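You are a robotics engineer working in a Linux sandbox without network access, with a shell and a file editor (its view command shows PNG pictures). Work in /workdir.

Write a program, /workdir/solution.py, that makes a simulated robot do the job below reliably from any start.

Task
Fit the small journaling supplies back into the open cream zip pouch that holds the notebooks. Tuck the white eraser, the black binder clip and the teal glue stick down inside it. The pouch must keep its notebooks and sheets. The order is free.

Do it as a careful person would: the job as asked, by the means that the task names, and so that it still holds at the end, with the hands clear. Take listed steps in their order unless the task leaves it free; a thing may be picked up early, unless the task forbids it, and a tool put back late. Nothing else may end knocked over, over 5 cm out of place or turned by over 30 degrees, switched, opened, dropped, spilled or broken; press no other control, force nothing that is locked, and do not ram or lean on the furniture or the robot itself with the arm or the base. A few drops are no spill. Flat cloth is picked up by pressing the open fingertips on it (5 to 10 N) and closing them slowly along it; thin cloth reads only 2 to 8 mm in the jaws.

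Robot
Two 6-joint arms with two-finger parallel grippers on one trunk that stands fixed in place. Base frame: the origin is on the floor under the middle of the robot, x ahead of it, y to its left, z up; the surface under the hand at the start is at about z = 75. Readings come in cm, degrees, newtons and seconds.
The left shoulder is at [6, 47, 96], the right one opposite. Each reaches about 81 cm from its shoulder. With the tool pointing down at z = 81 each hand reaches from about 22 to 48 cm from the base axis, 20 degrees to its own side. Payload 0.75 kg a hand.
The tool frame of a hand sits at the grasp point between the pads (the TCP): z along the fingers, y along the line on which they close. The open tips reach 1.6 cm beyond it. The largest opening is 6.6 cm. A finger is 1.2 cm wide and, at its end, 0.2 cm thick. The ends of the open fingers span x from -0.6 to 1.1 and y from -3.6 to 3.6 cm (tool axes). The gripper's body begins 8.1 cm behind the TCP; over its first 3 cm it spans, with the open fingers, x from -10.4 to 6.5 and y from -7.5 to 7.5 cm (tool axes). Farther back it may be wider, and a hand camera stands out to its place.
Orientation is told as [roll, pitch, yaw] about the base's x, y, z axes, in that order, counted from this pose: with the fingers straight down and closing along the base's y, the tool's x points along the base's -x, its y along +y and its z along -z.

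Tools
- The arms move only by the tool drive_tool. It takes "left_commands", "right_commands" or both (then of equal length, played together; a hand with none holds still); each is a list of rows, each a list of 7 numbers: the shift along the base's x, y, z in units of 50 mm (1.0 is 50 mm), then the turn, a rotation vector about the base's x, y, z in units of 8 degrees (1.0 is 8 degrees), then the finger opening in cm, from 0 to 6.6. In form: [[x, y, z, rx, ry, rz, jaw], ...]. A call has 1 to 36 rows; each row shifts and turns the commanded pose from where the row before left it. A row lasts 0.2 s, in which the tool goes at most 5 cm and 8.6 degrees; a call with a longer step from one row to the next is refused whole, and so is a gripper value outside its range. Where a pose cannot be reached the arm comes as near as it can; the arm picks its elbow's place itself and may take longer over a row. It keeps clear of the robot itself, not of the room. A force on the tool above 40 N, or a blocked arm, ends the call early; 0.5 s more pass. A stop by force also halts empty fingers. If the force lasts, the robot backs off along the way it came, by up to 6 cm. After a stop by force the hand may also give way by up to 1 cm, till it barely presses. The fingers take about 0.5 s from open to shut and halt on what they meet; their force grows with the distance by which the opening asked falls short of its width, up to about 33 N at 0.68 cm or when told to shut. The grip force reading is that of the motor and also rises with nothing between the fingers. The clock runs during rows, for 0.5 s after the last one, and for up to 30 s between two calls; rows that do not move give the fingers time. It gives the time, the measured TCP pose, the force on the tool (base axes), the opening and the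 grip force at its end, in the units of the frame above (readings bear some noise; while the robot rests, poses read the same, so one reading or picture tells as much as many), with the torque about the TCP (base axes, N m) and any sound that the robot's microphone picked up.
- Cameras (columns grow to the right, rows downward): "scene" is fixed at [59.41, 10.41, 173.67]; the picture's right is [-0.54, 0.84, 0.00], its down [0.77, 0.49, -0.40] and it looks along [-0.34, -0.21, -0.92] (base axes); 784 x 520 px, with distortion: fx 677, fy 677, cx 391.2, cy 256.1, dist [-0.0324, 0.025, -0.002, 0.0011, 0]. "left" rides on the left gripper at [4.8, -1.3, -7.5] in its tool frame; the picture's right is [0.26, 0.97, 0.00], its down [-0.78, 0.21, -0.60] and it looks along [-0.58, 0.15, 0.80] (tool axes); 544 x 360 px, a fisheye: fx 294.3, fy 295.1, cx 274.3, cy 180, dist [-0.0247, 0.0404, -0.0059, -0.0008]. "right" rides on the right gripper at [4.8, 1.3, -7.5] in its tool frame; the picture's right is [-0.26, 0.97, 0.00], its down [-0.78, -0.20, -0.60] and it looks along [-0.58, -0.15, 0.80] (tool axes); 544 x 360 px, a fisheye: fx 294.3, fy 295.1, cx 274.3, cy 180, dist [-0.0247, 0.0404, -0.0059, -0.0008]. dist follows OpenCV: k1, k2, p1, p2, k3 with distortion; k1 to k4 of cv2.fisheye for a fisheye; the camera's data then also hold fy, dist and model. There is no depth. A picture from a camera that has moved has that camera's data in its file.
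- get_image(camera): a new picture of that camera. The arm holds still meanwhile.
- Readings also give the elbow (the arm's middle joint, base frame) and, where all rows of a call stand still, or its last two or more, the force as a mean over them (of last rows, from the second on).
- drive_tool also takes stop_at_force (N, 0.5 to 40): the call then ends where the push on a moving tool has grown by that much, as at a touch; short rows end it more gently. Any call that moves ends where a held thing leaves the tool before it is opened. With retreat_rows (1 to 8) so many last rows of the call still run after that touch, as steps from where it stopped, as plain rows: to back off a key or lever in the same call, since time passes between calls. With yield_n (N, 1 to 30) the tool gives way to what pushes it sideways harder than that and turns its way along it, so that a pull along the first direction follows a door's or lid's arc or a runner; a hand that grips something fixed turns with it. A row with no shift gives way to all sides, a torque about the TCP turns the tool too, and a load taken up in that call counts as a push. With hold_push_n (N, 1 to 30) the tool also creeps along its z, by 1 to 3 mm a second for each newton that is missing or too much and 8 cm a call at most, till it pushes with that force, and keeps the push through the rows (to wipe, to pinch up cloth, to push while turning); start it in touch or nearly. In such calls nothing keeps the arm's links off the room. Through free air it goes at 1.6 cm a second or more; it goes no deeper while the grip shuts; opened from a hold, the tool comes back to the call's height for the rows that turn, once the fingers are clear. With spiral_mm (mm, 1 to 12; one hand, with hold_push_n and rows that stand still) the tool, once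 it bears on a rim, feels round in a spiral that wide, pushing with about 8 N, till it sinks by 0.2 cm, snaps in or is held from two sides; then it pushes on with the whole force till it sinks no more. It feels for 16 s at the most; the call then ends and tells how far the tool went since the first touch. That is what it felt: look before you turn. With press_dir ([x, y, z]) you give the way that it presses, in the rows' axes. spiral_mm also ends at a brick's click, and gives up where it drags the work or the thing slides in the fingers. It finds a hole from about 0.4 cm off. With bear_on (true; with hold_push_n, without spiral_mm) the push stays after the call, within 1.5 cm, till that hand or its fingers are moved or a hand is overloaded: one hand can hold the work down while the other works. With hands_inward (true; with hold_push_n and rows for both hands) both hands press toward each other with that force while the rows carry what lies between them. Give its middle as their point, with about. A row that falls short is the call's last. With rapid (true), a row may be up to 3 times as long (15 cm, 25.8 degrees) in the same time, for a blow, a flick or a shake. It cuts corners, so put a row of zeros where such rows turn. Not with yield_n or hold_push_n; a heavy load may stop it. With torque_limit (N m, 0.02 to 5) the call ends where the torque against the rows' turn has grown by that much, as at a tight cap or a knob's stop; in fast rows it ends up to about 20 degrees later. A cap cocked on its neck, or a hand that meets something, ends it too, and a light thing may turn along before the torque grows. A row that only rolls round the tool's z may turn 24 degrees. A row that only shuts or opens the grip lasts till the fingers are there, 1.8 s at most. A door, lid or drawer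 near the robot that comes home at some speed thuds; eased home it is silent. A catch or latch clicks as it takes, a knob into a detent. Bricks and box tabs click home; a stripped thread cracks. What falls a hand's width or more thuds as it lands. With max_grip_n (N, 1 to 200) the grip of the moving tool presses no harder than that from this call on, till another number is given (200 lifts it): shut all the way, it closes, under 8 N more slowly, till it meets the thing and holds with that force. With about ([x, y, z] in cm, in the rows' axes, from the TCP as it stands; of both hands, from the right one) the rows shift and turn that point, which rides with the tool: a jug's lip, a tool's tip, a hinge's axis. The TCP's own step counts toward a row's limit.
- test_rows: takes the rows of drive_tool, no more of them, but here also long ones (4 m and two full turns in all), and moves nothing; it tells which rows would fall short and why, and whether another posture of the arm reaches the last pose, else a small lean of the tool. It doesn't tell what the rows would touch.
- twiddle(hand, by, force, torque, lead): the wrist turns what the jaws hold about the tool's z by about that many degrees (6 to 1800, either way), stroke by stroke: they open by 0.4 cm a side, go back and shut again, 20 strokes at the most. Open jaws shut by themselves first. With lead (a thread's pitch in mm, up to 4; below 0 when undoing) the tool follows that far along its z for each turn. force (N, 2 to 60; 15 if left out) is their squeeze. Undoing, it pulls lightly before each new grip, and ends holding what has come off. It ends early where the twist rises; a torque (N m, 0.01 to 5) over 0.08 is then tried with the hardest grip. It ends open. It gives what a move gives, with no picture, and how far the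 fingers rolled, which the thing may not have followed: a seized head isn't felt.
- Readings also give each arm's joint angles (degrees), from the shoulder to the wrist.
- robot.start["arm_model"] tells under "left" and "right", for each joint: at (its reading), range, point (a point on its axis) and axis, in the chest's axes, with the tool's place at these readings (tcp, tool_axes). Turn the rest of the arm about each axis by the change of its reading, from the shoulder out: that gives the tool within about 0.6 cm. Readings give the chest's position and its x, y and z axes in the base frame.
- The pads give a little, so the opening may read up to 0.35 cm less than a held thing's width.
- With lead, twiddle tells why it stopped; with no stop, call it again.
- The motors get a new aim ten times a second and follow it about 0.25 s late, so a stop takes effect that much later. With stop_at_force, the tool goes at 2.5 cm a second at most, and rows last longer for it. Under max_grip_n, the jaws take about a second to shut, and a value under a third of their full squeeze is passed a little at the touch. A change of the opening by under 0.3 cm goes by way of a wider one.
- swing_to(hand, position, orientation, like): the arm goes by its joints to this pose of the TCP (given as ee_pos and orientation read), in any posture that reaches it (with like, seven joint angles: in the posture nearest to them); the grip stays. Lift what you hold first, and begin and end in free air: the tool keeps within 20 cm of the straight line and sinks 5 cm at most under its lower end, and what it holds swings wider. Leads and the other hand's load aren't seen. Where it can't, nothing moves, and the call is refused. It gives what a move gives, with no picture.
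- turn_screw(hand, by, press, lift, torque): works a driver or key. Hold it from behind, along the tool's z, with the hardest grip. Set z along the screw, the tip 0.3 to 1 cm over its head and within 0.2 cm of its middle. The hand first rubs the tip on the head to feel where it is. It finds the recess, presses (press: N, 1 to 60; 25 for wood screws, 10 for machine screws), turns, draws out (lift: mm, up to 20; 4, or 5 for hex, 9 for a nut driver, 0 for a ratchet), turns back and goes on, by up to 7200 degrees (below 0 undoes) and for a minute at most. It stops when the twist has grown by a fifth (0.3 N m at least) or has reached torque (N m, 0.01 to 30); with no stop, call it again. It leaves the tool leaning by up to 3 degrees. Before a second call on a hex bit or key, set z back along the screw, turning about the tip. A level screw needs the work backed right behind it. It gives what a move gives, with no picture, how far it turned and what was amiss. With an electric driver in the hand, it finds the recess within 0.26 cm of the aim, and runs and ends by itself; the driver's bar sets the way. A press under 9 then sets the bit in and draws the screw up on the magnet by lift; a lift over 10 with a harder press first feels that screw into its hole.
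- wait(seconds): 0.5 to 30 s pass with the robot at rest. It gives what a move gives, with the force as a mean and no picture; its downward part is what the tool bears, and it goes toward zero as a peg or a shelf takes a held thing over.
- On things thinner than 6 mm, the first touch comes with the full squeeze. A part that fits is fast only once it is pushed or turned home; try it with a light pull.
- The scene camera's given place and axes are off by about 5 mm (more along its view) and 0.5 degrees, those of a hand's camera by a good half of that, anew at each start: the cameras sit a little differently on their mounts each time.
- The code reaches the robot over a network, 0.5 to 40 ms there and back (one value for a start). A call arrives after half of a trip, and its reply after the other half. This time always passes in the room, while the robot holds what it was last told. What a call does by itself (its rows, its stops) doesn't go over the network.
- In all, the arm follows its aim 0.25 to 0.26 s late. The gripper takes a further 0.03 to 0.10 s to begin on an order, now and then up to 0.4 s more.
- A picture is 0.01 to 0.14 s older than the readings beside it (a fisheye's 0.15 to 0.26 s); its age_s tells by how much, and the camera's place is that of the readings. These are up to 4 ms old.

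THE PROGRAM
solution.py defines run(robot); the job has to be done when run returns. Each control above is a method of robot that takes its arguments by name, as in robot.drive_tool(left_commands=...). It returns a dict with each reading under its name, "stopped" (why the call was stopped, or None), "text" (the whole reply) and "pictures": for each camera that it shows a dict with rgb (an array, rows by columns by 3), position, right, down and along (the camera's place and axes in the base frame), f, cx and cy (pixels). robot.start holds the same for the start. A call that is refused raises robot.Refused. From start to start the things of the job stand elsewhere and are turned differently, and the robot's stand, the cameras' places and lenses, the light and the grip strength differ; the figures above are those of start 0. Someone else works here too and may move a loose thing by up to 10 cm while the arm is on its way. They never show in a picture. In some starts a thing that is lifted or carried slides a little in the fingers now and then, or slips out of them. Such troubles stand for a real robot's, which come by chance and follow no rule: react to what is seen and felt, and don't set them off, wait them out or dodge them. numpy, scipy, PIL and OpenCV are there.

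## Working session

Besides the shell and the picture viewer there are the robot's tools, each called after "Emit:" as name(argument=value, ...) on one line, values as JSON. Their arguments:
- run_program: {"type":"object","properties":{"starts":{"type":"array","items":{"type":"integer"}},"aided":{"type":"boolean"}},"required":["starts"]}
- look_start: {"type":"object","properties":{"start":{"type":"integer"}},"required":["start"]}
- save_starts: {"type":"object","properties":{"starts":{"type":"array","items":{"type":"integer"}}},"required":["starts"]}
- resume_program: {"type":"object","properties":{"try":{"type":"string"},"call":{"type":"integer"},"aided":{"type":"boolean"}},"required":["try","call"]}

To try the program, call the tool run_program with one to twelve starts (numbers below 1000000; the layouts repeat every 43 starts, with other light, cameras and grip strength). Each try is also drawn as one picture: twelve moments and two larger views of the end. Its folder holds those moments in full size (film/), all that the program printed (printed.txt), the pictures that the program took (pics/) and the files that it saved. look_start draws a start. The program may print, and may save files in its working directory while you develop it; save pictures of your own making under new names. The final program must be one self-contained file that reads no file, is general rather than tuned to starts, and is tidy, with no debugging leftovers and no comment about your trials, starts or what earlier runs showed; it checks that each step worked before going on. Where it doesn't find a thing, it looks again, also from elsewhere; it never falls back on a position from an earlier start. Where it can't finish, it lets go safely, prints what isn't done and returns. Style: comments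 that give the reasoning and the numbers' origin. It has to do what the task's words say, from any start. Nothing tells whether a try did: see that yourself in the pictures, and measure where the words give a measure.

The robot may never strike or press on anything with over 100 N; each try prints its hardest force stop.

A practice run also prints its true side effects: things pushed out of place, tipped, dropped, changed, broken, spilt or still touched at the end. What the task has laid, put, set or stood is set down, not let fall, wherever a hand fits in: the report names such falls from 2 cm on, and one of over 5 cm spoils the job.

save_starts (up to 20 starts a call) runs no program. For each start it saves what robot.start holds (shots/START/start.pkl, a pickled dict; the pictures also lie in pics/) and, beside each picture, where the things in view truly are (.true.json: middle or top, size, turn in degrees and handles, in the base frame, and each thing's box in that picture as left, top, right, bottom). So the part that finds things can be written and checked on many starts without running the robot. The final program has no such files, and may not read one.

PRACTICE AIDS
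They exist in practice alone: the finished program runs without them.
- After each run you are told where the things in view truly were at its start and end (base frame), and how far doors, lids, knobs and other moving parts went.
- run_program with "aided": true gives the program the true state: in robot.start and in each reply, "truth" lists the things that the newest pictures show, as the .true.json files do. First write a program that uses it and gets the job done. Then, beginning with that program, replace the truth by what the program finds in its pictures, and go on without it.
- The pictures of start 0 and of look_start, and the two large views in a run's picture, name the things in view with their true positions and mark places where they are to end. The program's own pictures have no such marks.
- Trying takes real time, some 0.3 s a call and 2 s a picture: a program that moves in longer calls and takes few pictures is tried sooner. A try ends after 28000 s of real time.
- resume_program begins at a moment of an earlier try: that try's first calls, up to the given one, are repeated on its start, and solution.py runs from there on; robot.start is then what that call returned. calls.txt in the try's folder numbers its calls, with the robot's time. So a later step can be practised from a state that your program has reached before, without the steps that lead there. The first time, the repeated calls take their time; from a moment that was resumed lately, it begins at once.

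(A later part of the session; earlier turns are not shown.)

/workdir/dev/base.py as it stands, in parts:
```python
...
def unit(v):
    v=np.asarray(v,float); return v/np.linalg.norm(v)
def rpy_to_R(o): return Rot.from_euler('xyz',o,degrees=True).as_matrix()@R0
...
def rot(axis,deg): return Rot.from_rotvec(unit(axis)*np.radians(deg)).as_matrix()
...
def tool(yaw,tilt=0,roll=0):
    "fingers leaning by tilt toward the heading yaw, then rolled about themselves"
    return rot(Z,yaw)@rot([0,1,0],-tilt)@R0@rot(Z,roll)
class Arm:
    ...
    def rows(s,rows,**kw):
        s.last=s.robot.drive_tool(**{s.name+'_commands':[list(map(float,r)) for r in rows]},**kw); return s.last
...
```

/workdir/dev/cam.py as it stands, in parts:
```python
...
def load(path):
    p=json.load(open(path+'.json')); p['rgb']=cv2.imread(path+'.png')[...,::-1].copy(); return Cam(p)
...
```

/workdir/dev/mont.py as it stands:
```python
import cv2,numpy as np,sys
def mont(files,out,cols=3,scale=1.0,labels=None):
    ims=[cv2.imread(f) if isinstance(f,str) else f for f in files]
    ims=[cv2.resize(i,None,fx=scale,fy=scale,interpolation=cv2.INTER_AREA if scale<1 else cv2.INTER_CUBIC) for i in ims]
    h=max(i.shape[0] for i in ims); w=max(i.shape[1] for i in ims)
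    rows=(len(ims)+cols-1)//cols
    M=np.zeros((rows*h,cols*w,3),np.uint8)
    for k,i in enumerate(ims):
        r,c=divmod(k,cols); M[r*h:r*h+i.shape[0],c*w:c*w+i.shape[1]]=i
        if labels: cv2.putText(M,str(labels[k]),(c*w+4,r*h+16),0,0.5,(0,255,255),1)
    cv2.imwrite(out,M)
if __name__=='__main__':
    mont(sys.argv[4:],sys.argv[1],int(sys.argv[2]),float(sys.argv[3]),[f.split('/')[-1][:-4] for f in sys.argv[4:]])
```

```bash
cd /workdir; d=$(ls -d runs/*|tail -1); cat $d/printed.txt | cut -c1-230; ls $d/pics; python3 -c "
import sys,glob,cv2; sys.path.insert(0,'dev')
from mont import mont
f=sorted(glob.glob('$d/pics/*scene.png'))[-12:]
mont([cv2.imread(x)[180:390,480:720] for x in f],'view/m.png',4,2)
"
```

```text
 left t 35.3 p [51.63, 31.83, 96.73] o [-0.3, 0.1, 36.9] F [5.9, -3.1, 6.6] gap 2.32 32.8 q [18.3, 25.4, 0.0, 71.9, 0.3, 82.5, 55.1] stop None
 glue s [51.6, 31.6, 93.3] 1 [88.4, 98.2] canvas [58.4, 36.5, 80.8]  87.8 yellow [58.9, 36.9, 80.8] 90 [75.1, 86.5] grey n [59.4, 35.4, 80.2] 91 [75.1, 85.4] white  [57.9, 38.1, 80.3] 90 [75.1, 85.5]
 left t 36.2 p [51.59, 31.85, 95.88] o [-0.5, 0.0, 36.9] F [4.6, -2.7, 7.8] gap 2.32 33.2 q [18.3, 25.4, 0.0, 73.6, 0.3, 80.6, 55.1] stop None
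 glue s [51.5, 31.7, 92.5] 2 [87.6, 97.3] canvas [58.4, 36.5, 80.8]  87.8 yellow [58.9, 36.9, 80.8] 90 [75.1, 86.5] grey n [59.4, 35.4, 80.2] 91 [75.1, 85.4] white  [57.9, 38.1, 80.3] 89 [75.1, 85.5]
 glue s [51.5, 31.7, 92.5] 2 [87.6, 97.3] canvas [58.4, 36.5, 80.8]  87.8 yellow [58.9, 36.9, 80.8] 90 [75.1, 86.5] grey n [59.4, 35.4, 80.2] 91 [75.1, 85.4] white  [57.9, 38.1, 80.3] 89 [75.1, 85.5]
 left t 37.2 p [51.63, 31.85, 94.85] o [-0.5, 0.0, 36.9] F [4.3, -2.7, 7.2] gap 2.32 33.3 q [18.3, 25.9, 0.0, 74.8, 0.3, 79.0, 55.1] stop None
 glue s [51.6, 31.6, 91.4] 2 [86.5, 96.3] canvas [58.4, 36.6, 80.7]  87.8 yellow [58.9, 36.9, 80.8] 90 [75.1, 86.5] grey n [59.4, 35.4, 80.2] 91 [75.1, 85.4] white  [57.9, 38.1, 80.3] 89 [75.1, 85.5]
 left t 38.1 p [51.65, 31.84, 94.08] o [-0.7, -0.1, 36.9] F [8.7, -3.9, 13.3] gap 2.32 32.7 q [18.3, 26.1, 0.0, 75.9, 0.3, 77.3, 55.1] stop None
 glue s [51.6, 31.6, 90.7] 2 [85.8, 95.6] canvas [58.4, 36.5, 80.6]  87.7 yellow [59.0, 36.9, 80.8] 90 [75.1, 86.5] grey n [59.4, 35.4, 80.2] 91 [75.1, 85.4] white  [57.9, 38.0, 80.3] 89 [75.1, 85.5]
 glue s [51.6, 31.6, 90.7] 2 [85.8, 95.6] canvas [58.4, 36.5, 80.6]  87.7 yellow [59.0, 36.9, 80.8] 90 [75.1, 86.5] grey n [59.4, 35.4, 80.2] 91 [75.1, 85.4] white  [57.9, 38.0, 80.3] 89 [75.1, 85.5]
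 left t 39.1 p [51.81, 31.6, 94.05] o [-1.7, -0.6, 36.9] F [11.1, -5.2, 21.7] gap 2.32 33.2 q [18.4, 25.8, 0.0, 76.5, 0.5, 76.0, 55.1] stop None
 glue s [51.8, 31.4, 90.7] 2 [85.8, 95.6] canvas [58.5, 36.4, 80.6]  87.7 yellow [59.1, 36.8, 80.8] 89 [75.1, 86.5] grey n [59.5, 35.3, 80.2] 90 [75.1, 85.4] white  [58.0, 37.9, 80.3] 88 [75.1, 85.5]
 left t 40.1 p [51.9, 31.38, 93.92] o [-2.7, -1.1, 36.8] F [12.3, -6.8, 30.3] gap 2.35 32.6 q [18.5, 25.4, 0.0, 77.5, 0.6, 74.3, 55.1] stop None
 glue s [51.9, 31.2, 90.6] 3 [85.7, 95.6] canvas [58.5, 36.4, 80.6]  87.8 yellow [59.2, 36.7, 80.8] 89 [75.0, 86.5] grey n [59.6, 35.2, 80.2] 89 [75.1, 85.4] white  [58.1, 37.9, 80.3] 87 [75.1, 85.5]
 glue s [51.9, 31.2, 90.6] 3 [85.7, 95.6] canvas [58.5, 36.4, 80.6]  87.8 yellow [59.2, 36.7, 80.8] 89 [75.0, 86.5] grey n [59.6, 35.2, 80.2] 89 [75.1, 85.4] white  [58.1, 37.9, 80.3] 87 [75.1, 85.5]
 left t 41.0 p [51.99, 31.25, 93.5] o [-3.3, -1.5, 36.7] F [6.9, -5.8, 31.2] gap 2.37 32.6 q [18.7, 25.3, 0.0, 78.4, 0.7, 72.7, 55.1] stop None
 glue s [51.9, 31.0, 90.6] 5 [85.6, 95.6] canvas [58.6, 36.3, 80.6]  87.8 yellow [59.2, 36.6, 80.8] 88 [75.0, 86.5] grey n [59.6, 35.2, 80.3] 88 [75.1, 85.4] white  [58.1, 37.8, 80.3] 86 [75.1, 85.5]
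 left t 42.0 p [51.97, 30.97, 93.0] o [-3.9, -1.7, 36.6] F [0.3, -3.7, 32.9] gap 2.35 32.2 q [18.9, 25.3, 0.0, 79.4, 0.9, 71.1, 55.1] stop None
 glue s [51.9, 30.7, 90.6] 8 [85.5, 95.6] canvas [58.7, 36.2, 80.5]  87.8 yellow [59.4, 36.5, 80.8] 86 [75.0, 86.5] grey n [59.7, 35.0, 80.3] 86 [75.1, 85.5] white  [58.3, 37.6, 80.3] 84 [75.1, 85.5]
 glue s [51.9, 30.7, 90.6] 8 [85.5, 95.6] canvas [58.7, 36.2, 80.5]  87.8 yellow [59.4, 36.5, 80.8] 86 [75.0, 86.5] grey n [59.8, 35.0, 80.3] 86 [75.1, 85.5] white  [58.3, 37.6, 80.3] 84 [75.1, 85.5]
 left t 43.0 p [51.53, 31.6, 89.06] o [-0.8, 0.1, 36.9] F [4.2, -2.4, 4.5] gap 2.32 33.1 q [18.5, 28.9, 0.0, 81.3, 0.6, 69.2, 55.1] stop None
 glue s [51.7, 31.5, 87.1] 33 [82.1, 92.0] canvas [60.6, 37.7, 80.2]  87.5 yellow [61.3, 38.1, 80.8] 91 [75.1, 86.5] grey n [61.8, 36.7, 80.2] 91 [75.1, 85.4] white  [60.3, 39.3, 80.3] 89 [75.1, 85.5]
 left t 43.9 p [51.53, 31.66, 87.98] o [-0.7, 0.2, 36.9] F [3.4, -3.6, 6.9] gap 2.32 33.2 q [18.4, 29.7, 0.0, 82.2, 0.6, 67.7, 55.0] stop None
 glue s [51.7, 31.6, 86.0] 33 [81.1, 91.0] canvas [60.6, 37.7, 80.2]  87.4 yellow [61.4, 38.1, 80.8] 90 [75.1, 86.5] grey n [61.9, 36.6, 80.2] 90 [75.1, 85.4] white  [60.3, 39.2, 80.3] 88 [75.1, 85.5]
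 glue s [51.7, 31.6, 86.0] 33 [81.1, 91.0] canvas [60.6, 37.7, 80.2]  87.4 yellow [61.4, 38.1, 80.8] 90 [75.1, 86.5] grey n [61.9, 36.6, 80.2] 90 [75.1, 85.4] white  [60.3, 39.2, 80.3] 88 [75.1, 85.5]
 left t 44.9 p [51.47, 31.68, 87.06] o [-0.7, 0.1, 36.9] F [4.3, -1.9, 6.9] gap 2.32 32.9 q [18.4, 30.2, 0.0, 83.1, 0.6, 66.1, 55.0] stop None
 glue s [51.7, 31.6, 85.1] 33 [80.1, 90.1] canvas [60.6, 37.6, 80.1]  87.3 yellow [61.4, 38.1, 80.8] 90 [75.1, 86.5] grey n [61.9, 36.6, 80.2] 90 [75.1, 85.4] white  [60.3, 39.2, 80.3] 88 [75.1, 85.5]
 left t 46.3 p [51.45, 31.84, 86.76] o [-0.4, 0.1, 36.8] F [1.2, -1.7, 5.6] gap 3.01 0.1 q [18.3, 30.5, 0.0, 83.2, 0.4, 66.1, 54.8] stop None
 left t 47.8 p [51.37, 31.97, 94.45] o [1.8, 1.6, 36.8] F [-2.4, 0.6, -9.3] gap 3.01 0.1 q [18.2, 27.5, 0.0, 73.1, 0.4, 81.9, 54.8] stop None
 glue s [44.0, 31.6, 76.3] 90 [74.9, 77.6] canvas [60.7, 37.8, 80.7]  87.8 yellow [61.3, 38.0, 80.8] 90 [75.1, 86.5] grey n [61.9, 36.6, 80.2] 90 [75.1, 85.4] white  [60.3, 39.2, 80.3] 89 [75.1, 85.5]
 glue s [44.0, 31.6, 76.3] 90 [74.9, 77.6] canvas [60.7, 37.8, 80.7]  87.8 yellow [61.3, 38.0, 80.8] 90 [75.1, 86.5] grey n [61.9, 36.6, 80.2] 90 [75.1, 85.4] white  [60.3, 39.2, 80.3] 89 [75.1, 85.5]
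058_scene.json
058_scene.png
061_scene.json
061_scene.png
063_scene.json
063_scene.png
064_left.json
064_left.png
066_scene.json
066_scene.png
068_scene.json
068_scene.png
069_left.json
069_left.png
071_scene.json
071_scene.png
073_scene.json
073_scene.png
074_left.json
074_left.png
076_scene.json
076_scene.png
078_scene.json
078_scene.png
079_left.json
079_left.png
081_scene.json
081_scene.png
083_scene.json
083_scene.png
084_left.json
084_left.png
086_scene.json
086_scene.png
089_left.json
089_left.png
090_scene.json
090_scene.png
```

View /workdir/view/m.png

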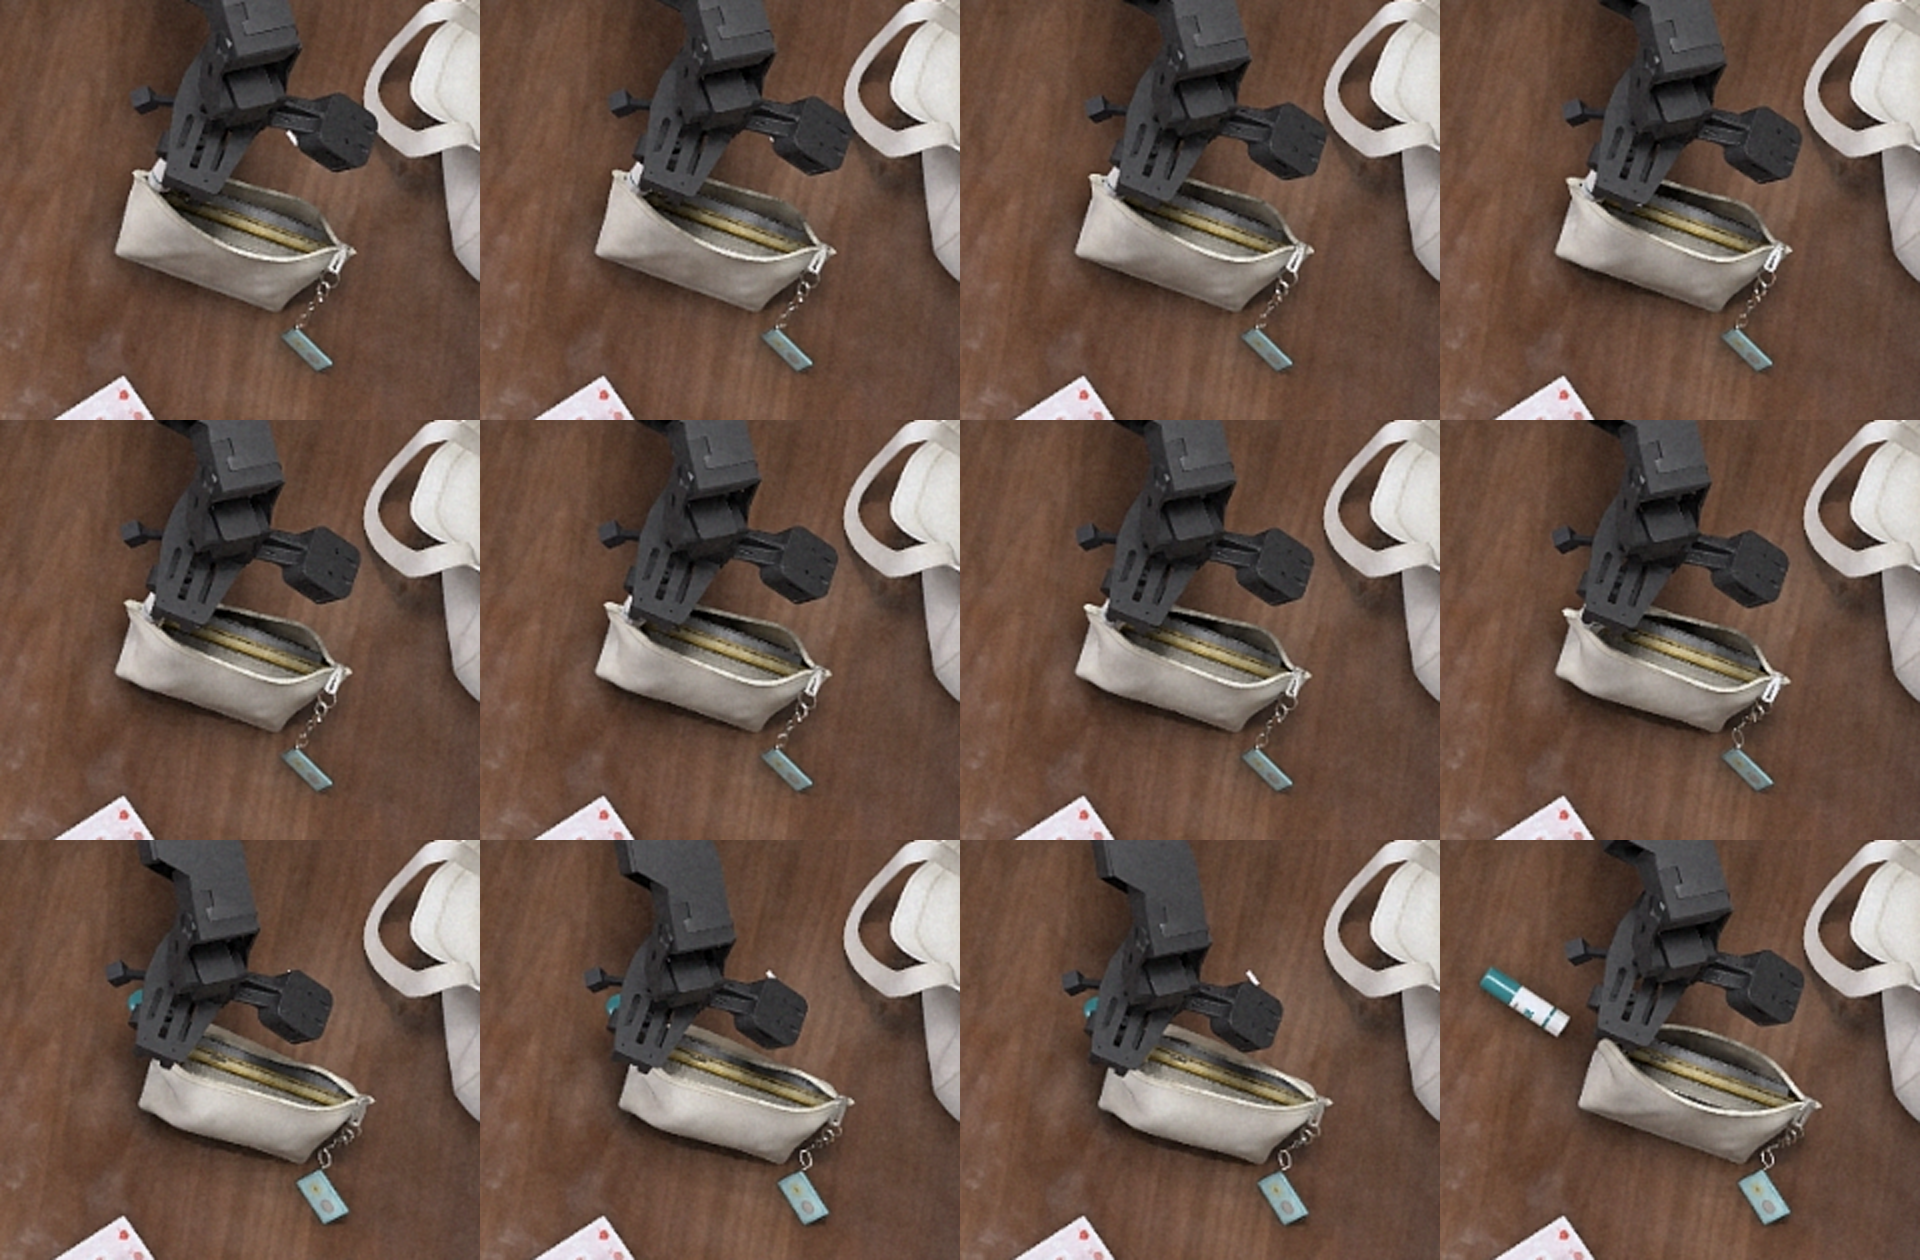

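```bash
cd /workdir; d=runs/007_start35; python3 -c "
import sys,glob,cv2; sys.path.insert(0,'dev')
from mont import mont
f=sorted(glob.glob('$d/pics/*left.png'))
mont([cv2.imread(x)[0:260,130:430] for x in f],'view/m.png',3,2)
"
```

```text
(no output)
```

View /workdir/view/m.png

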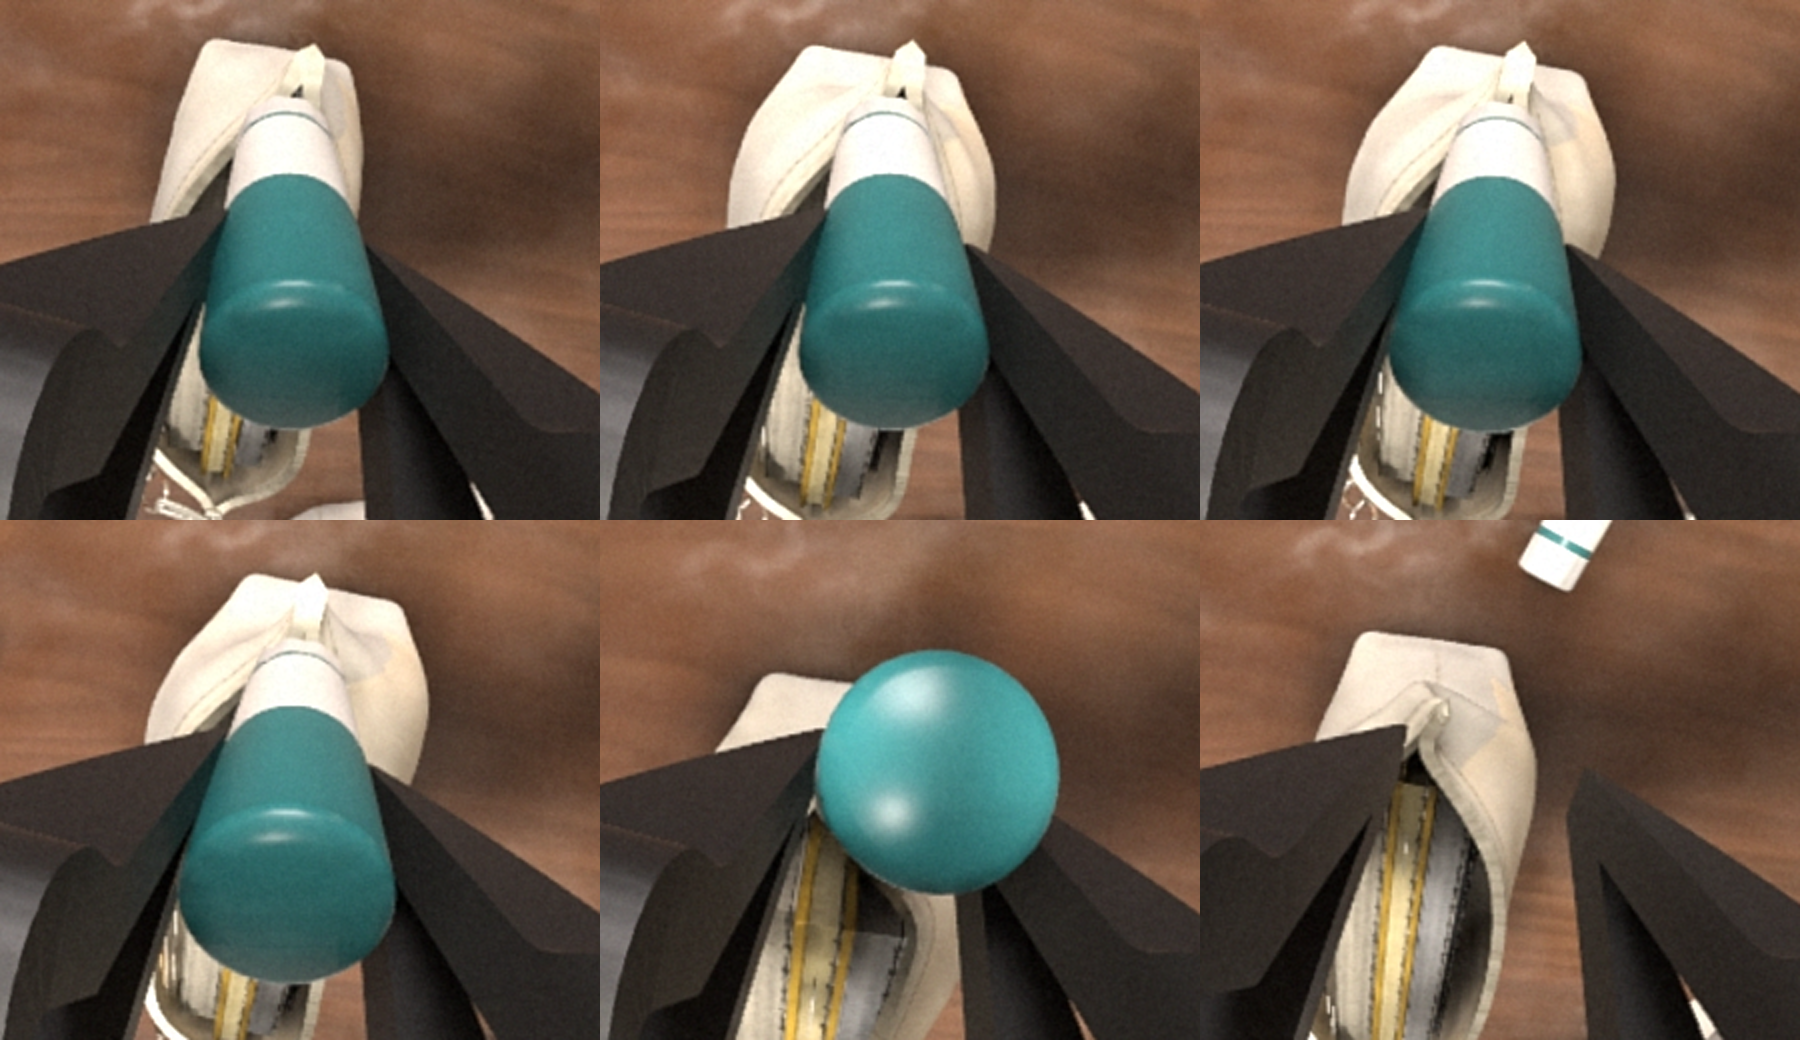

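```bash
cd /workdir; cat >> dev/base.py <<'E'
class Kin:
    def __init__(s,start,name):
        m=start['arm_model'][name]; J=[i for i,r in enumerate(m['range']) if r[1]>r[0]]; s.J=J
        C=np.array(start['chest axes']).T; c=np.array(start['chest position'])
        s.q0=np.array(m['at'])[J]; s.lim=np.array(m['range'])[J]
        s.pt=np.array(m['point'])[J]@C.T+c; s.ax=np.array([unit(a) for a in np.array(m['axis'])[J]@C.T])
        s.p0=C@np.array(m['tcp'])+c; U,_,V=np.linalg.svd(C@np.array(m['tool_axes']).T); s.R0=U@V
    def fk(s,q):
        R=np.eye(3); t=np.zeros(3); A=[];P=[]
        for a,p,d in zip(s.ax,s.pt,np.radians(q-s.q0)):
            A.append(R@a); P.append(R@p+t)
            r=cv2.Rodrigues(a*d)[0]; t=t+R@(p-r@p); R=R@r
        p=R@s.p0+t; A=np.array(A)
        Jm=np.vstack([np.cross(A,p-np.array(P)).T*np.pi/180,A.T])
        return p,R@s.R0,Jm
    def ik(s,p,R,q):
        q=np.array(q,float)
        for i in range(40):
            a,Ra,Jm=s.fk(q); e=np.r_[p-a,np.degrees(cv2.Rodrigues(R@Ra.T)[0].ravel())]
            if np.abs(e).max()<1e-3: return q,True
            dq=np.linalg.solve(Jm.T@Jm+1e-5*np.eye(6),Jm.T@e); q=q+dq*min(1,20/np.abs(dq).max())
        return q,False
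E
cat dev/base.py > solution.py; cat >> solution.py <<'E'
def run(robot):
    rng=np.random.default_rng(1); log=[]
    for name,sg in (('left',1),('right',-1)):
        A=Arm(robot,name); K=Kin(robot.start,name); cp=A.p; cR=A.R
        def go(p,R,step=3):
            nonlocal cp,cR
            d=p-cp; w=Rot.from_matrix(R@cR.T).as_rotvec(degrees=True)
            n=int(max(1,np.ceil(np.linalg.norm(d)/step),np.ceil(np.linalg.norm(w)/7)))
            r=A.rows([[*(d/5/n),*(w/8/n),6.6]]*n); cp,cR=p,R
            log.append((name,cp,cR,{k:v for k,v in r.items() if k not in('pictures','truth')}))
        for p,R in (([30,sg*22,92],tool(0,0)),([45,sg*15,96],tool(-sg*20,20)),([55,sg*5,98],tool(-sg*30,35)),([30,sg*35,95],tool(sg*50,0))):
            p=np.array(p,float); go(p,R); go(p,R); go(p,R)
            for k in range(10):
                go(p+rng.uniform(-1,1,3)*(3 if k%2 else 1),rot(rng.normal(size=3),3 if k%2 else 1)@R,1.0 if k%3 else 3)
                if k%4==0: go(cp,cR)
    pickle.dump((robot.start['arm_model'],robot.start['chest axes'],robot.start['chest position'],log),open('log.pkl','wb'))
E
```

```text
(no output)
```

Emit:
run_program(starts=[2,45])

```text
start 2: the program ran to its end; ended at 129 s after 128 calls; force stops 0; side effects: none; picture: runs/008_start2/film.png
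truly, at the start (base frame, cm): glue stick middle [36.6, 18.6, 79.8], turned 124.0 degrees; canvas zip pouch middle [62.1, -0.5, 80.8]; eraser middle [22.7, 17.5, 75.6], turned -91.0 degrees; binder clip middle [30.1, -13.0, 75.8], turned -140.0 degrees; sticker sheet middle [61.3, -2.9, 80.7], its own corners [[55.5, -2.3, 75.1], [67.0, -3.9, 75.1], [67.1, -3.5, 86.2], [55.6, -2.0, 86.2]], 10% lying open; sticker sheet middle [61.3, -2.8, 80.5], its own corners [[55.2, -2.1, 75.1], [67.3, -3.7, 75.1], [67.4, -3.5, 85.9], [55.3, -1.9, 85.9]], 10% lying open; kraft card middle [61.6, -3.2, 80.7], its own corners [[57.2, -2.8, 75.1], [66.1, -3.9, 75.1], [66.1, -3.5, 86.3], [57.2, -2.4, 86.3]], 12% lying open; grey notebook middle [62.0, -2.0, 80.2], turned 83.0 degrees; grey notebook cover middle [62.2, -1.2, 80.3], turned to -0.0 degrees (shut 0.0, open 180.0); black sticker album cover middle [62.9, 2.2, 80.0], turned to -0.0 degrees (shut 0.0, open 180.0); white memo book cover middle [63.0, 1.7, 80.4], turned to -0.0 degrees (shut 0.0, open 180.0); black sticker album middle [62.9, 2.0, 79.9], turned -97.0 degrees; yellow notebook middle [62.7, -0.6, 80.8], turned 82.0 degrees; yellow notebook cover middle [62.8, 0.1, 80.7], turned to 0.0 degrees (shut 0.0, open 180.0); white memo book middle [62.9, 1.1, 80.3], turned -90.0 degrees; pen middle [51.0, -27.1, 76.0], turned -142.0 degrees
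truly, at the end (base frame, cm): glue stick middle [36.6, 18.6, 79.8], turned 124.0 degrees; canvas zip pouch middle [62.1, -0.5, 80.8]; eraser middle [22.7, 17.5, 75.6], turned -91.0 degrees; binder clip middle [30.1, -13.0, 75.8], turned -140.0 degrees; pen middle [51.0, -27.1, 76.0], turned -142.0 degrees; mesh pen pouch middle [53.2, -28.5, 76.5]; brush pen middle [53.7, -27.7, 76.1], turned 43.0 degrees; highlighter middle [55.9, -28.7, 76.5], turned 43.0 degrees; pink sticker book cover middle [54.4, -23.4, 75.5], turned to -0.0 degrees (shut 0.0, open 180.0); pen middle [56.2, -31.0, 76.1], turned -137.0 degrees; pink sticker book middle [54.3, -23.3, 75.2], turned -45.0 degrees; page flag dispenser middle [59.4, -28.3, 75.3], turned -45.0 degrees; chipboard card middle [60.0, 53.0, 75.1], turned -86.0 degrees; correction tape middle [62.9, -30.1, 75.8], turned -137.0 degrees; index card middle [44.8, 66.0, 75.0], its own corners [[41.1, 71.2, 75.0], [41.1, 60.7, 75.0], [48.5, 60.7, 75.0], [48.5, 71.2, 75.0]], 100% lying open; black sticker album cover middle [62.9, 2.2, 80.0], turned to -0.0 degrees (shut 0.0, open 180.0)
truly, parts that move: grey notebook cover turns from 0 (shut) to 180 (open) degrees: -0 at the start, -0 to -0 on the way, -0 at the end; black sticker album cover turns from 0 (shut) to 180 (open) degrees: -0 at the start, -0 to -0 on the way, -0 at the end; white memo book cover turns from 0 (shut) to 180 (open) degrees: -0 at the start, -0 to -0 on the way, -0 at the end; yellow notebook cover turns from 0 (shut) to 180 (open) degrees: 0 at the start, 0 to 0 on the way, 0 at the end; zip pull turns from 0 (shut) to 25 (open) degrees: -5.5 at the start, -5.5 to -5.5 on the way, -5.5 at the end; pink sticker book cover turns from 0 (shut)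 to 180 (open) degrees: -0 at the start, -0 to -0 on the way, -0 at the end; lobster clasp turns from 0 (shut) to 110 (open) degrees: -1.4 at the start, -1.4 to -1.4 on the way, -1.4 at the end

start 45: the program ran to its end; ended at 130 s after 128 calls; force stops 0; side effects: none; picture: runs/008_start45/film.png
truly, at the start (base frame, cm): glue stick middle [36.6, 18.6, 79.8], turned 123.0 degrees; canvas zip pouch middle [62.1, -0.5, 80.8]; eraser middle [22.7, 17.5, 75.6], turned -91.0 degrees; binder clip middle [30.1, -13.0, 75.8], turned -140.0 degrees; chipboard card middle [60.0, 53.0, 75.1], turned -86.0 degrees; sticker sheet middle [61.3, -3.0, 80.7], its own corners [[55.5, -2.3, 75.1], [67.0, -3.9, 75.1], [67.1, -3.5, 86.2], [55.6, -2.0, 86.2]], 10% lying open; pen middle [51.0, -27.1, 76.0], turned -142.0 degrees; sticker sheet middle [61.3, -2.8, 80.5], its own corners [[55.2, -2.1, 75.1], [67.3, -3.7, 75.1], [67.4, -3.5, 85.9], [55.3, -1.9, 85.9]], 10% lying open; kraft card middle [61.6, -3.2, 80.7], its own corners [[57.2, -2.8, 75.1], [66.1, -3.9, 75.1], [66.1, -3.5, 86.3], [57.2, -2.4, 86.3]], 12% lying open; white memo book cover middle [63.0, 1.7, 80.4], turned to -0.0 degrees (shut 0.0, open 180.0)
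truly, at the end (base frame, cm): glue stick middle [36.6, 18.6, 79.8], turned 123.0 degrees; canvas zip pouch middle [62.1, -0.5, 80.8]; eraser middle [22.7, 17.5, 75.6], turned -91.0 degrees; binder clip middle [30.1, -13.0, 75.8], turned -140.0 degrees; pen middle [51.0, -27.1, 76.0], turned -142.0 degrees; mesh pen pouch middle [53.2, -28.5, 76.5]; brush pen middle [53.7, -27.7, 76.1], turned 43.0 degrees; highlighter middle [55.9, -28.7, 76.5], turned 43.0 degrees; pink sticker book cover middle [54.4, -23.4, 75.5], turned to -0.0 degrees (shut 0.0, open 180.0); pen middle [56.2, -31.0, 76.1], turned -137.0 degrees; pink sticker book middle [54.3, -23.3, 75.2], turned -45.0 degrees; page flag dispenser middle [59.4, -28.3, 75.3], turned -45.0 degrees; chipboard card middle [60.0, 53.0, 75.1], turned -86.0 degrees; correction tape middle [62.9, -30.1, 75.8], turned -137.0 degrees; index card middle [44.8, 66.0, 75.0], its own corners [[41.1, 71.2, 75.0], [41.1, 60.7, 75.0], [48.5, 60.7, 75.0], [48.5, 71.2, 75.0]], 100% lying open; white memo book cover middle [63.0, 1.7, 80.4], turned to -0.0 degrees (shut 0.0, open 180.0)
truly, parts that move: white memo book cover turns from 0 (shut) to 180 (open) degrees: -0 at the start, -0 to -0 on the way, -0 at the end; yellow notebook cover turns from 0 (shut) to 180 (open) degrees: 0 at the start, 0 to 0 on the way, 0 at the end; zip pull turns from 0 (shut) to 25 (open) degrees: -5.5 at the start, -5.5 to -5.5 on the way, -5.5 at the end; lobster clasp turns from 0 (shut) to 110 (open) degrees: -1.4 at the start, -1.4 to -1.4 on the way, -1.4 at the end; acrylic charm turns from 0 (shut) to 120 (open) degrees: -6.6 at the start, -6.6 to -6.6 on the way, -6.6 at the end; pink sticker book cover turns from 0 (shut) to 180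 (open) degrees: -0 at the start, -0 to -0 on the way, -0 at the end; black journal cover turns from 0 (shut) to 180 (open) degrees: 1 at the start, 1 to 1 on the way, 1 at the end
```

```bash
cd /workdir; cat > dev/lag.py <<'E'
import sys; sys.path.insert(0,'dev')
from base import *
np.set_printoptions(precision=2,suppress=True,linewidth=200,sign=' ',floatmode='fixed')
am,ca,cpos,log=pickle.load(open(sys.argv[1],'rb'))
st={'arm_model':am,'chest axes':ca,'chest position':cpos}
prev=None
for name,cp,cR,r in log[:int(sys.argv[2])]:
    K=Kin(st,name); q=np.array(r[name+'_joint angles'])[K.J]
    qm,_=K.ik(np.array(r[name+'_ee_pos']),rpy_to_R(r[name+'_orientation']),q)
    qc,ok=K.ik(cp,cR,q)
    print(name[0],'moved',(qm-prev) if prev is not None else '','lag',qc-qm,'fkerr %.2f'%np.abs(qm-q).max(),[k for k in r if 'reach' in k or 'short' in k])
    prev=qm
E
ls runs/ ; python3 dev/lag.py $(ls -d runs/*_start2|tail -1)/log.pkl 50
```

```text
004_start20
005_start35
006_start35
007_start35
008_start2
008_start45
l moved  lag [ 0.27  0.77  0.03  0.08 -0.59 -0.07] fkerr 0.13 []
l moved [ 0.06  0.00  0.44  0.08 -0.38 -0.08] lag [ 0.21  0.77 -0.41  0.00 -0.21  0.01] fkerr 0.09 []
l moved [ 0.01 -0.00  0.03 -0.00 -0.02  0.01] lag [ 0.20  0.77 -0.44  0.00 -0.19  0.00] fkerr 0.12 []
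l moved [-1.12 -0.02  2.25  0.57 -2.02 -1.49] lag [-0.32  0.26 -0.46  0.52 -0.03 -0.40] fkerr 0.07 []
l moved [-0.01 -0.01  0.13  0.00 -0.11  0.09] lag [-0.31  0.28 -0.59  0.52  0.08 -0.48] fkerr 0.10 []
l moved [ 0.21  2.86 -6.64 -1.79  4.20  3.41] lag [-0.04  1.39 -1.35  0.26  0.61 -0.12] fkerr 0.14 []
l moved [ 1.28 -1.94  5.18  0.23 -2.21 -1.38] lag [-0.09 -0.46 -0.04  0.34 -0.32 -0.68] fkerr 0.07 []
l moved [ 2.46 -0.45 -2.54  2.70  3.67  3.19] lag [-0.07 -0.42 -0.97  0.57  0.34 -0.34] fkerr 0.06 []
l moved [-4.57  0.03  0.66 -0.60 -3.16 -5.54] lag [-0.15  0.64 -0.07 -0.13 -0.56 -0.39] fkerr 0.06 []
l moved [-0.05 -0.03  0.07 -0.08 -0.12  0.08] lag [-0.10  0.67 -0.14 -0.05 -0.44 -0.47] fkerr 0.10 []
l moved [ 4.58 -2.65  1.34 -2.37  4.53  5.75] lag [ 0.13 -0.43 -0.05  0.14  0.24 -0.02] fkerr 0.11 []
l moved [-1.84  2.48  0.39  0.19 -6.84 -3.31] lag [-0.32  1.14 -0.20  0.38 -0.38 -0.48] fkerr 0.06 []
l moved [-1.00 -3.14  3.86  0.66  0.80 -3.61] lag [-0.25 -0.31 -0.27  0.21  0.70 -0.49] fkerr 0.12 []
l moved [-1.08  2.33 -5.20  0.90  1.97  0.41] lag [-0.37  1.13 -0.90  0.61  0.22 -0.14] fkerr 0.09 []
l moved [ 0.00  0.06 -0.10 -0.00  0.04  0.00] lag [-0.37  1.06 -0.79  0.61  0.18 -0.14] fkerr 0.11 []
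l moved [ 2.89 -6.89  5.91 -2.50 -0.01  4.06] lag [ 0.41 -0.61  0.31 -0.26 -0.19  0.59] fkerr 0.05 []
l moved [ -5.41  21.86 -30.52  -6.32  -7.59 -22.08] lag [-0.00  0.90 -1.60 -0.55  0.16  0.30] fkerr 0.09 []
l moved [-0.05  0.17 -0.29 -0.07 -0.07 -0.02] lag [ 0.05  0.73 -1.31 -0.47  0.23  0.33] fkerr 0.10 []
l moved [-0.01  0.03 -0.07  0.01  0.04 -0.02] lag [ 0.05  0.70 -1.24 -0.48  0.20  0.34] fkerr 0.07 []
l moved [-0.03 -0.27  1.89  0.53 -1.00 -0.22] lag [ 0.29 -1.29 -0.57 -0.13  0.34  0.25] fkerr 0.05 []
l moved [-0.01 -0.17  0.22  0.06 -0.18 -0.04] lag [ 0.30 -1.12 -0.78 -0.18  0.52  0.29] fkerr 0.06 []
l moved [-3.05  0.10 -6.63  2.81  7.96 -5.53] lag [-0.06  0.23 -1.57 -0.41  1.05  0.26] fkerr 0.11 []
l moved [ 2.77  0.35  5.42 -3.51 -8.56  4.71] lag [ 0.44  0.80 -0.43 -0.83  0.26  1.00] fkerr 0.13 []
l moved [-2.08  1.70 -0.14 -0.54 -3.07 -2.45] lag [ 0.05  0.89 -1.36 -0.74  0.34  0.45] fkerr 0.07 []
l moved [ 2.20 -0.98  1.57  0.65  3.14  4.07] lag [ 0.32 -1.35 -0.39 -0.36  0.66  0.77] fkerr 0.08 []
l moved [ 0.04 -0.09  0.11  0.00  0.08  0.13] lag [ 0.28 -1.27 -0.51 -0.36  0.58  0.64] fkerr 0.09 []
l moved [ 1.46 -0.02  2.27  1.09 -3.39 -1.50] lag [ 0.25  0.19 -0.42 -0.35  0.10  0.20] fkerr 0.09 []
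l moved [-0.68  0.07 -5.91 -2.27  5.24  2.24] lag [-0.18  0.42 -1.44 -0.31  0.93  0.22] fkerr 0.13 []
l moved [-2.96  0.00  4.00  1.27 -3.89 -6.22] lag [ 0.14 -1.18 -0.07 -0.76 -0.23  0.70] fkerr 0.12 []
l moved [ 3.20 -0.10 -1.31 -1.14  1.62  7.09] lag [ 0.40  0.54 -1.66 -0.68  1.06  0.88] fkerr 0.11 []
l moved [ 0.03 -0.03 -0.01 -0.06 -0.05  0.06] lag [ 0.37  0.57 -1.65 -0.62  1.11  0.82] fkerr 0.10 []
l moved [ 2.74 -0.67  2.23 -3.81 -0.34  4.98] lag [ 0.47 -1.18 -0.52 -0.80  0.52  0.94] fkerr 0.05 []
l moved [ -2.99  20.20 -35.58   4.75  -1.53 -17.03] lag [-0.01  0.79 -2.02 -0.52  0.95  0.07] fkerr 0.07 []
l moved [-0.03  0.19 -0.33  0.09 -0.08 -0.09] lag [ 0.02  0.60 -1.68 -0.61  1.03  0.17] fkerr 0.13 []
l moved [-0.01  0.02 -0.05  0.01  0.03 -0.02] lag [ 0.02  0.58 -1.63 -0.62  1.00  0.18] fkerr 0.09 []
l moved [-1.04  0.90 -1.36  1.39  0.91 -2.07] lag [ 0.01  0.87 -2.20 -0.42  1.43  0.22] fkerr 0.20 []
l moved [-0.02  0.03 -0.07  0.07  0.03  0.03] lag [ 0.02  0.84 -2.13 -0.49  1.40  0.19] fkerr 0.15 []
l moved [ 3.50 -0.38  6.67 -5.38 -5.75  9.11] lag [ 0.22 -1.95 -0.41 -0.60  0.11  0.57] fkerr 0.10 []
l moved [-3.61  0.04 -5.50  5.59  4.46 -9.50] lag [ 0.08 -0.58 -1.14 -0.71  0.81  0.38] fkerr 0.15 []
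l moved [  3.37   6.38 -12.64  -4.12   8.42   3.10] lag [ 0.38  1.11 -2.73 -0.94  1.74  0.49] fkerr 0.06 []
l moved [-2.39 -2.20  6.78  3.00 -4.22 -2.46] lag [-0.05 -1.99 -0.59 -0.13  0.22 -0.04] fkerr 0.19 []
l moved [-0.04 -0.04  0.09  0.14 -0.08 -0.11] lag [-0.01 -1.95 -0.68 -0.27  0.31  0.07] fkerr 0.08 []
l moved [ 1.64 -2.22  1.82 -2.59 -0.94  6.11] lag [ 0.36 -1.56 -1.54 -0.74  1.24  0.64] fkerr 0.14 []
l moved [-1.97  0.02 -1.78  3.34  1.31 -6.13] lag [ 0.01  0.51 -2.15 -0.37  1.46  0.26] fkerr 0.08 []
l moved [ 1.12  0.04 -2.32  0.12  5.56  1.11] lag [ 0.46 -0.63 -1.87 -0.85  1.29  0.80] fkerr 0.16 []
l moved [-0.31 -0.81  9.11 -2.37 -9.60  1.49] lag [ 0.08 -1.91 -0.71 -1.18  0.38  1.09] fkerr 0.07 []
l moved [-0.04 -0.02  0.03  0.02 -0.02 -0.04] lag [ 0.11 -1.90 -0.73 -1.20  0.40  1.13] fkerr 0.09 []
l moved [-2.80 -3.91  8.60  2.49 -5.74 -0.86] lag [ 0.12 -1.84 -0.49 -0.58  0.19  0.86] fkerr 0.13 []
l moved [-12.88 -48.24  59.87   5.78  20.63  61.60] lag [-0.81 -0.35  0.53  1.10 -0.14 -0.74] fkerr 0.06 []
l moved [-0.10 -0.18  0.19  0.11  0.01  0.06] lag [-0.71 -0.18  0.33  1.00 -0.15 -0.80] fkerr 0.05 []
```

```bash
cd /workdir; cat > dev/lag2.py <<'E'
import sys; sys.path.insert(0,'dev')
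from base import *
np.set_printoptions(precision=2,suppress=True,linewidth=200,sign=' ',floatmode='fixed')
W=1800;H=230
img=np.full((H*6,W,3),255,np.uint8); col=0
for f in sys.argv[1:]:
  am,ca,cpos,log=pickle.load(open(f,'rb'))
  st={'arm_model':am,'chest axes':ca,'chest position':cpos}
  for arm in ('left','right'):
    K=Kin(st,arm); prev=None; D=[]
    for name,cp,cR,r in log:
        if name!=arm: continue
        q=np.array(r[name+'_joint angles'])[K.J]
        qm,_=K.ik(np.array(r[name+'_ee_pos']),rpy_to_R(r[name+'_orientation']),q)
        qc,ok=K.ik(cp,cR,q); Jm=K.fk(qm)[2]
        tau=-(Jm[:3].T*180/np.pi/100)@np.array(r[name+'_contact_force'])-Jm[3:].T@np.array(r[name+'_ft_torque'])
        if prev is not None: D.append(np.r_[qm-prev,qc-qm,tau,qm])
        prev=qm
    D=np.array(D)
    for j in range(6):
        lag=D[:,6+j]; tau=D[:,12+j]; mv=D[:,j]
        dl=np.diff(lag); dt=np.diff(tau); k=np.polyfit(dl,dt,1)[0]
        print(f[-20:],arm,j,'k %.2f Nm/deg'%k,'res %.2f deg'%np.std(dl-dt/k),'tau+ ',np.percentile(tau[mv>.5],[10,50,90]),'tau-',np.percentile(tau[mv<-.5],[10,50,90]))
        x=(np.arange(len(lag))*7+col*450).astype(int)
        for y,c in ((lag,(0,0,255)),(tau/k,(255,0,0)),(lag-tau/k,(0,0,0))):
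            cv2.polylines(img,[np.c_[x,(j*H+H/2-y*45)].astype(np.int32)],False,c,1,cv2.LINE_AA)
        cv2.line(img,(0,j*H+H//2),(W,j*H+H//2),(200,200,200))
    col+=1
cv2.imwrite('view/m.png',img)
E
python3 dev/lag2.py runs/008_start2/log.pkl runs/008_start45/log.pkl
```

```text
s/008_start2/log.pkl left 0 k 0.45 Nm/deg res 1.48 deg tau+  [-0.38  0.31  0.48] tau- [-0.75 -0.18  0.30]
s/008_start2/log.pkl left 1 k -0.60 Nm/deg res 3.31 deg tau+  [-2.85 -1.10  1.28] tau- [-1.52  0.15  1.44]
s/008_start2/log.pkl left 2 k 6.21 Nm/deg res 0.45 deg tau+  [ 2.51  4.13  6.07] tau- [-6.33 -4.47 -2.68]
s/008_start2/log.pkl left 3 k 0.08 Nm/deg res 3.44 deg tau+  [-0.20 -0.02  0.39] tau- [-0.28 -0.03  0.20]
s/008_start2/log.pkl left 4 k -2.74 Nm/deg res 1.22 deg tau+  [-4.22 -1.75  3.17] tau- [-3.14  0.89  4.73]
s/008_start2/log.pkl left 5 k -0.02 Nm/deg res 3.04 deg tau+  [-0.04 -0.02  0.07] tau- [-0.07  0.00  0.04]
s/008_start2/log.pkl right 0 k 0.48 Nm/deg res 1.08 deg tau+  [-0.50  0.11  0.45] tau- [-0.55 -0.15  0.15]
s/008_start2/log.pkl right 1 k -0.75 Nm/deg res 2.18 deg tau+  [-2.76 -1.64 -1.22] tau- [-1.53  0.28  1.01]
s/008_start2/log.pkl right 2 k 7.96 Nm/deg res 0.32 deg tau+  [ 4.29  4.93  6.20] tau- [-6.73 -5.58 -2.22]
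s/008_start2/log.pkl right 3 k 0.03 Nm/deg res 8.99 deg tau+  [-0.23  0.00  0.12] tau- [-0.33  0.07  0.15]
s/008_start2/log.pkl right 4 k -3.03 Nm/deg res 1.14 deg tau+  [-5.00 -1.48  3.20] tau- [-3.01  2.60  4.42]
s/008_start2/log.pkl right 5 k -0.01 Nm/deg res 8.34 deg tau+  [-0.06 -0.00  0.04] tau- [-0.07  0.00  0.02]
/008_start45/log.pkl left 0 k 0.75 Nm/deg res 0.97 deg tau+  [-0.58  0.27  0.51] tau- [-0.48 -0.26  0.34]
/008_start45/log.pkl left 1 k -0.43 Nm/deg res 4.83 deg tau+  [-2.26 -0.96  1.38] tau- [-1.87  0.03  1.28]
/008_start45/log.pkl left 2 k 6.03 Nm/deg res 0.47 deg tau+  [ 2.28  4.03  6.21] tau- [-5.87 -4.57 -2.68]
/008_start45/log.pkl left 3 k -0.01 Nm/deg res 60.09 deg tau+  [-0.15 -0.02  0.27] tau- [-0.36 -0.04  0.21]
/008_start45/log.pkl left 4 k -2.59 Nm/deg res 1.26 deg tau+  [-3.84 -1.92  2.78] tau- [-2.96  1.09  4.82]
/008_start45/log.pkl left 5 k 0.03 Nm/deg res 2.11 deg tau+  [-0.04 -0.00  0.07] tau- [-0.07  0.01  0.05]
/008_start45/log.pkl right 0 k 0.44 Nm/deg res 1.01 deg tau+  [-0.35  0.21  0.60] tau- [-0.41 -0.19  0.51]
/008_start45/log.pkl right 1 k -0.58 Nm/deg res 3.11 deg tau+  [-3.32 -1.39 -0.80] tau- [-1.16  0.24  0.86]
/008_start45/log.pkl right 2 k 7.11 Nm/deg res 0.36 deg tau+  [ 4.05  4.86  6.35] tau- [-7.04 -5.14 -2.62]
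/008_start45/log.pkl right 3 k -0.02 Nm/deg res 13.05 deg tau+  [-0.15 -0.02  0.22] tau- [-0.25  0.04  0.21]
/008_start45/log.pkl right 4 k -5.27 Nm/deg res 0.60 deg tau+  [-5.12 -1.91  3.05] tau- [-3.14  2.55  4.54]
/008_start45/log.pkl right 5 k -0.02 Nm/deg res 2.79 deg tau+  [-0.04 -0.02  0.02] tau- [-0.05  0.00  0.02]
```

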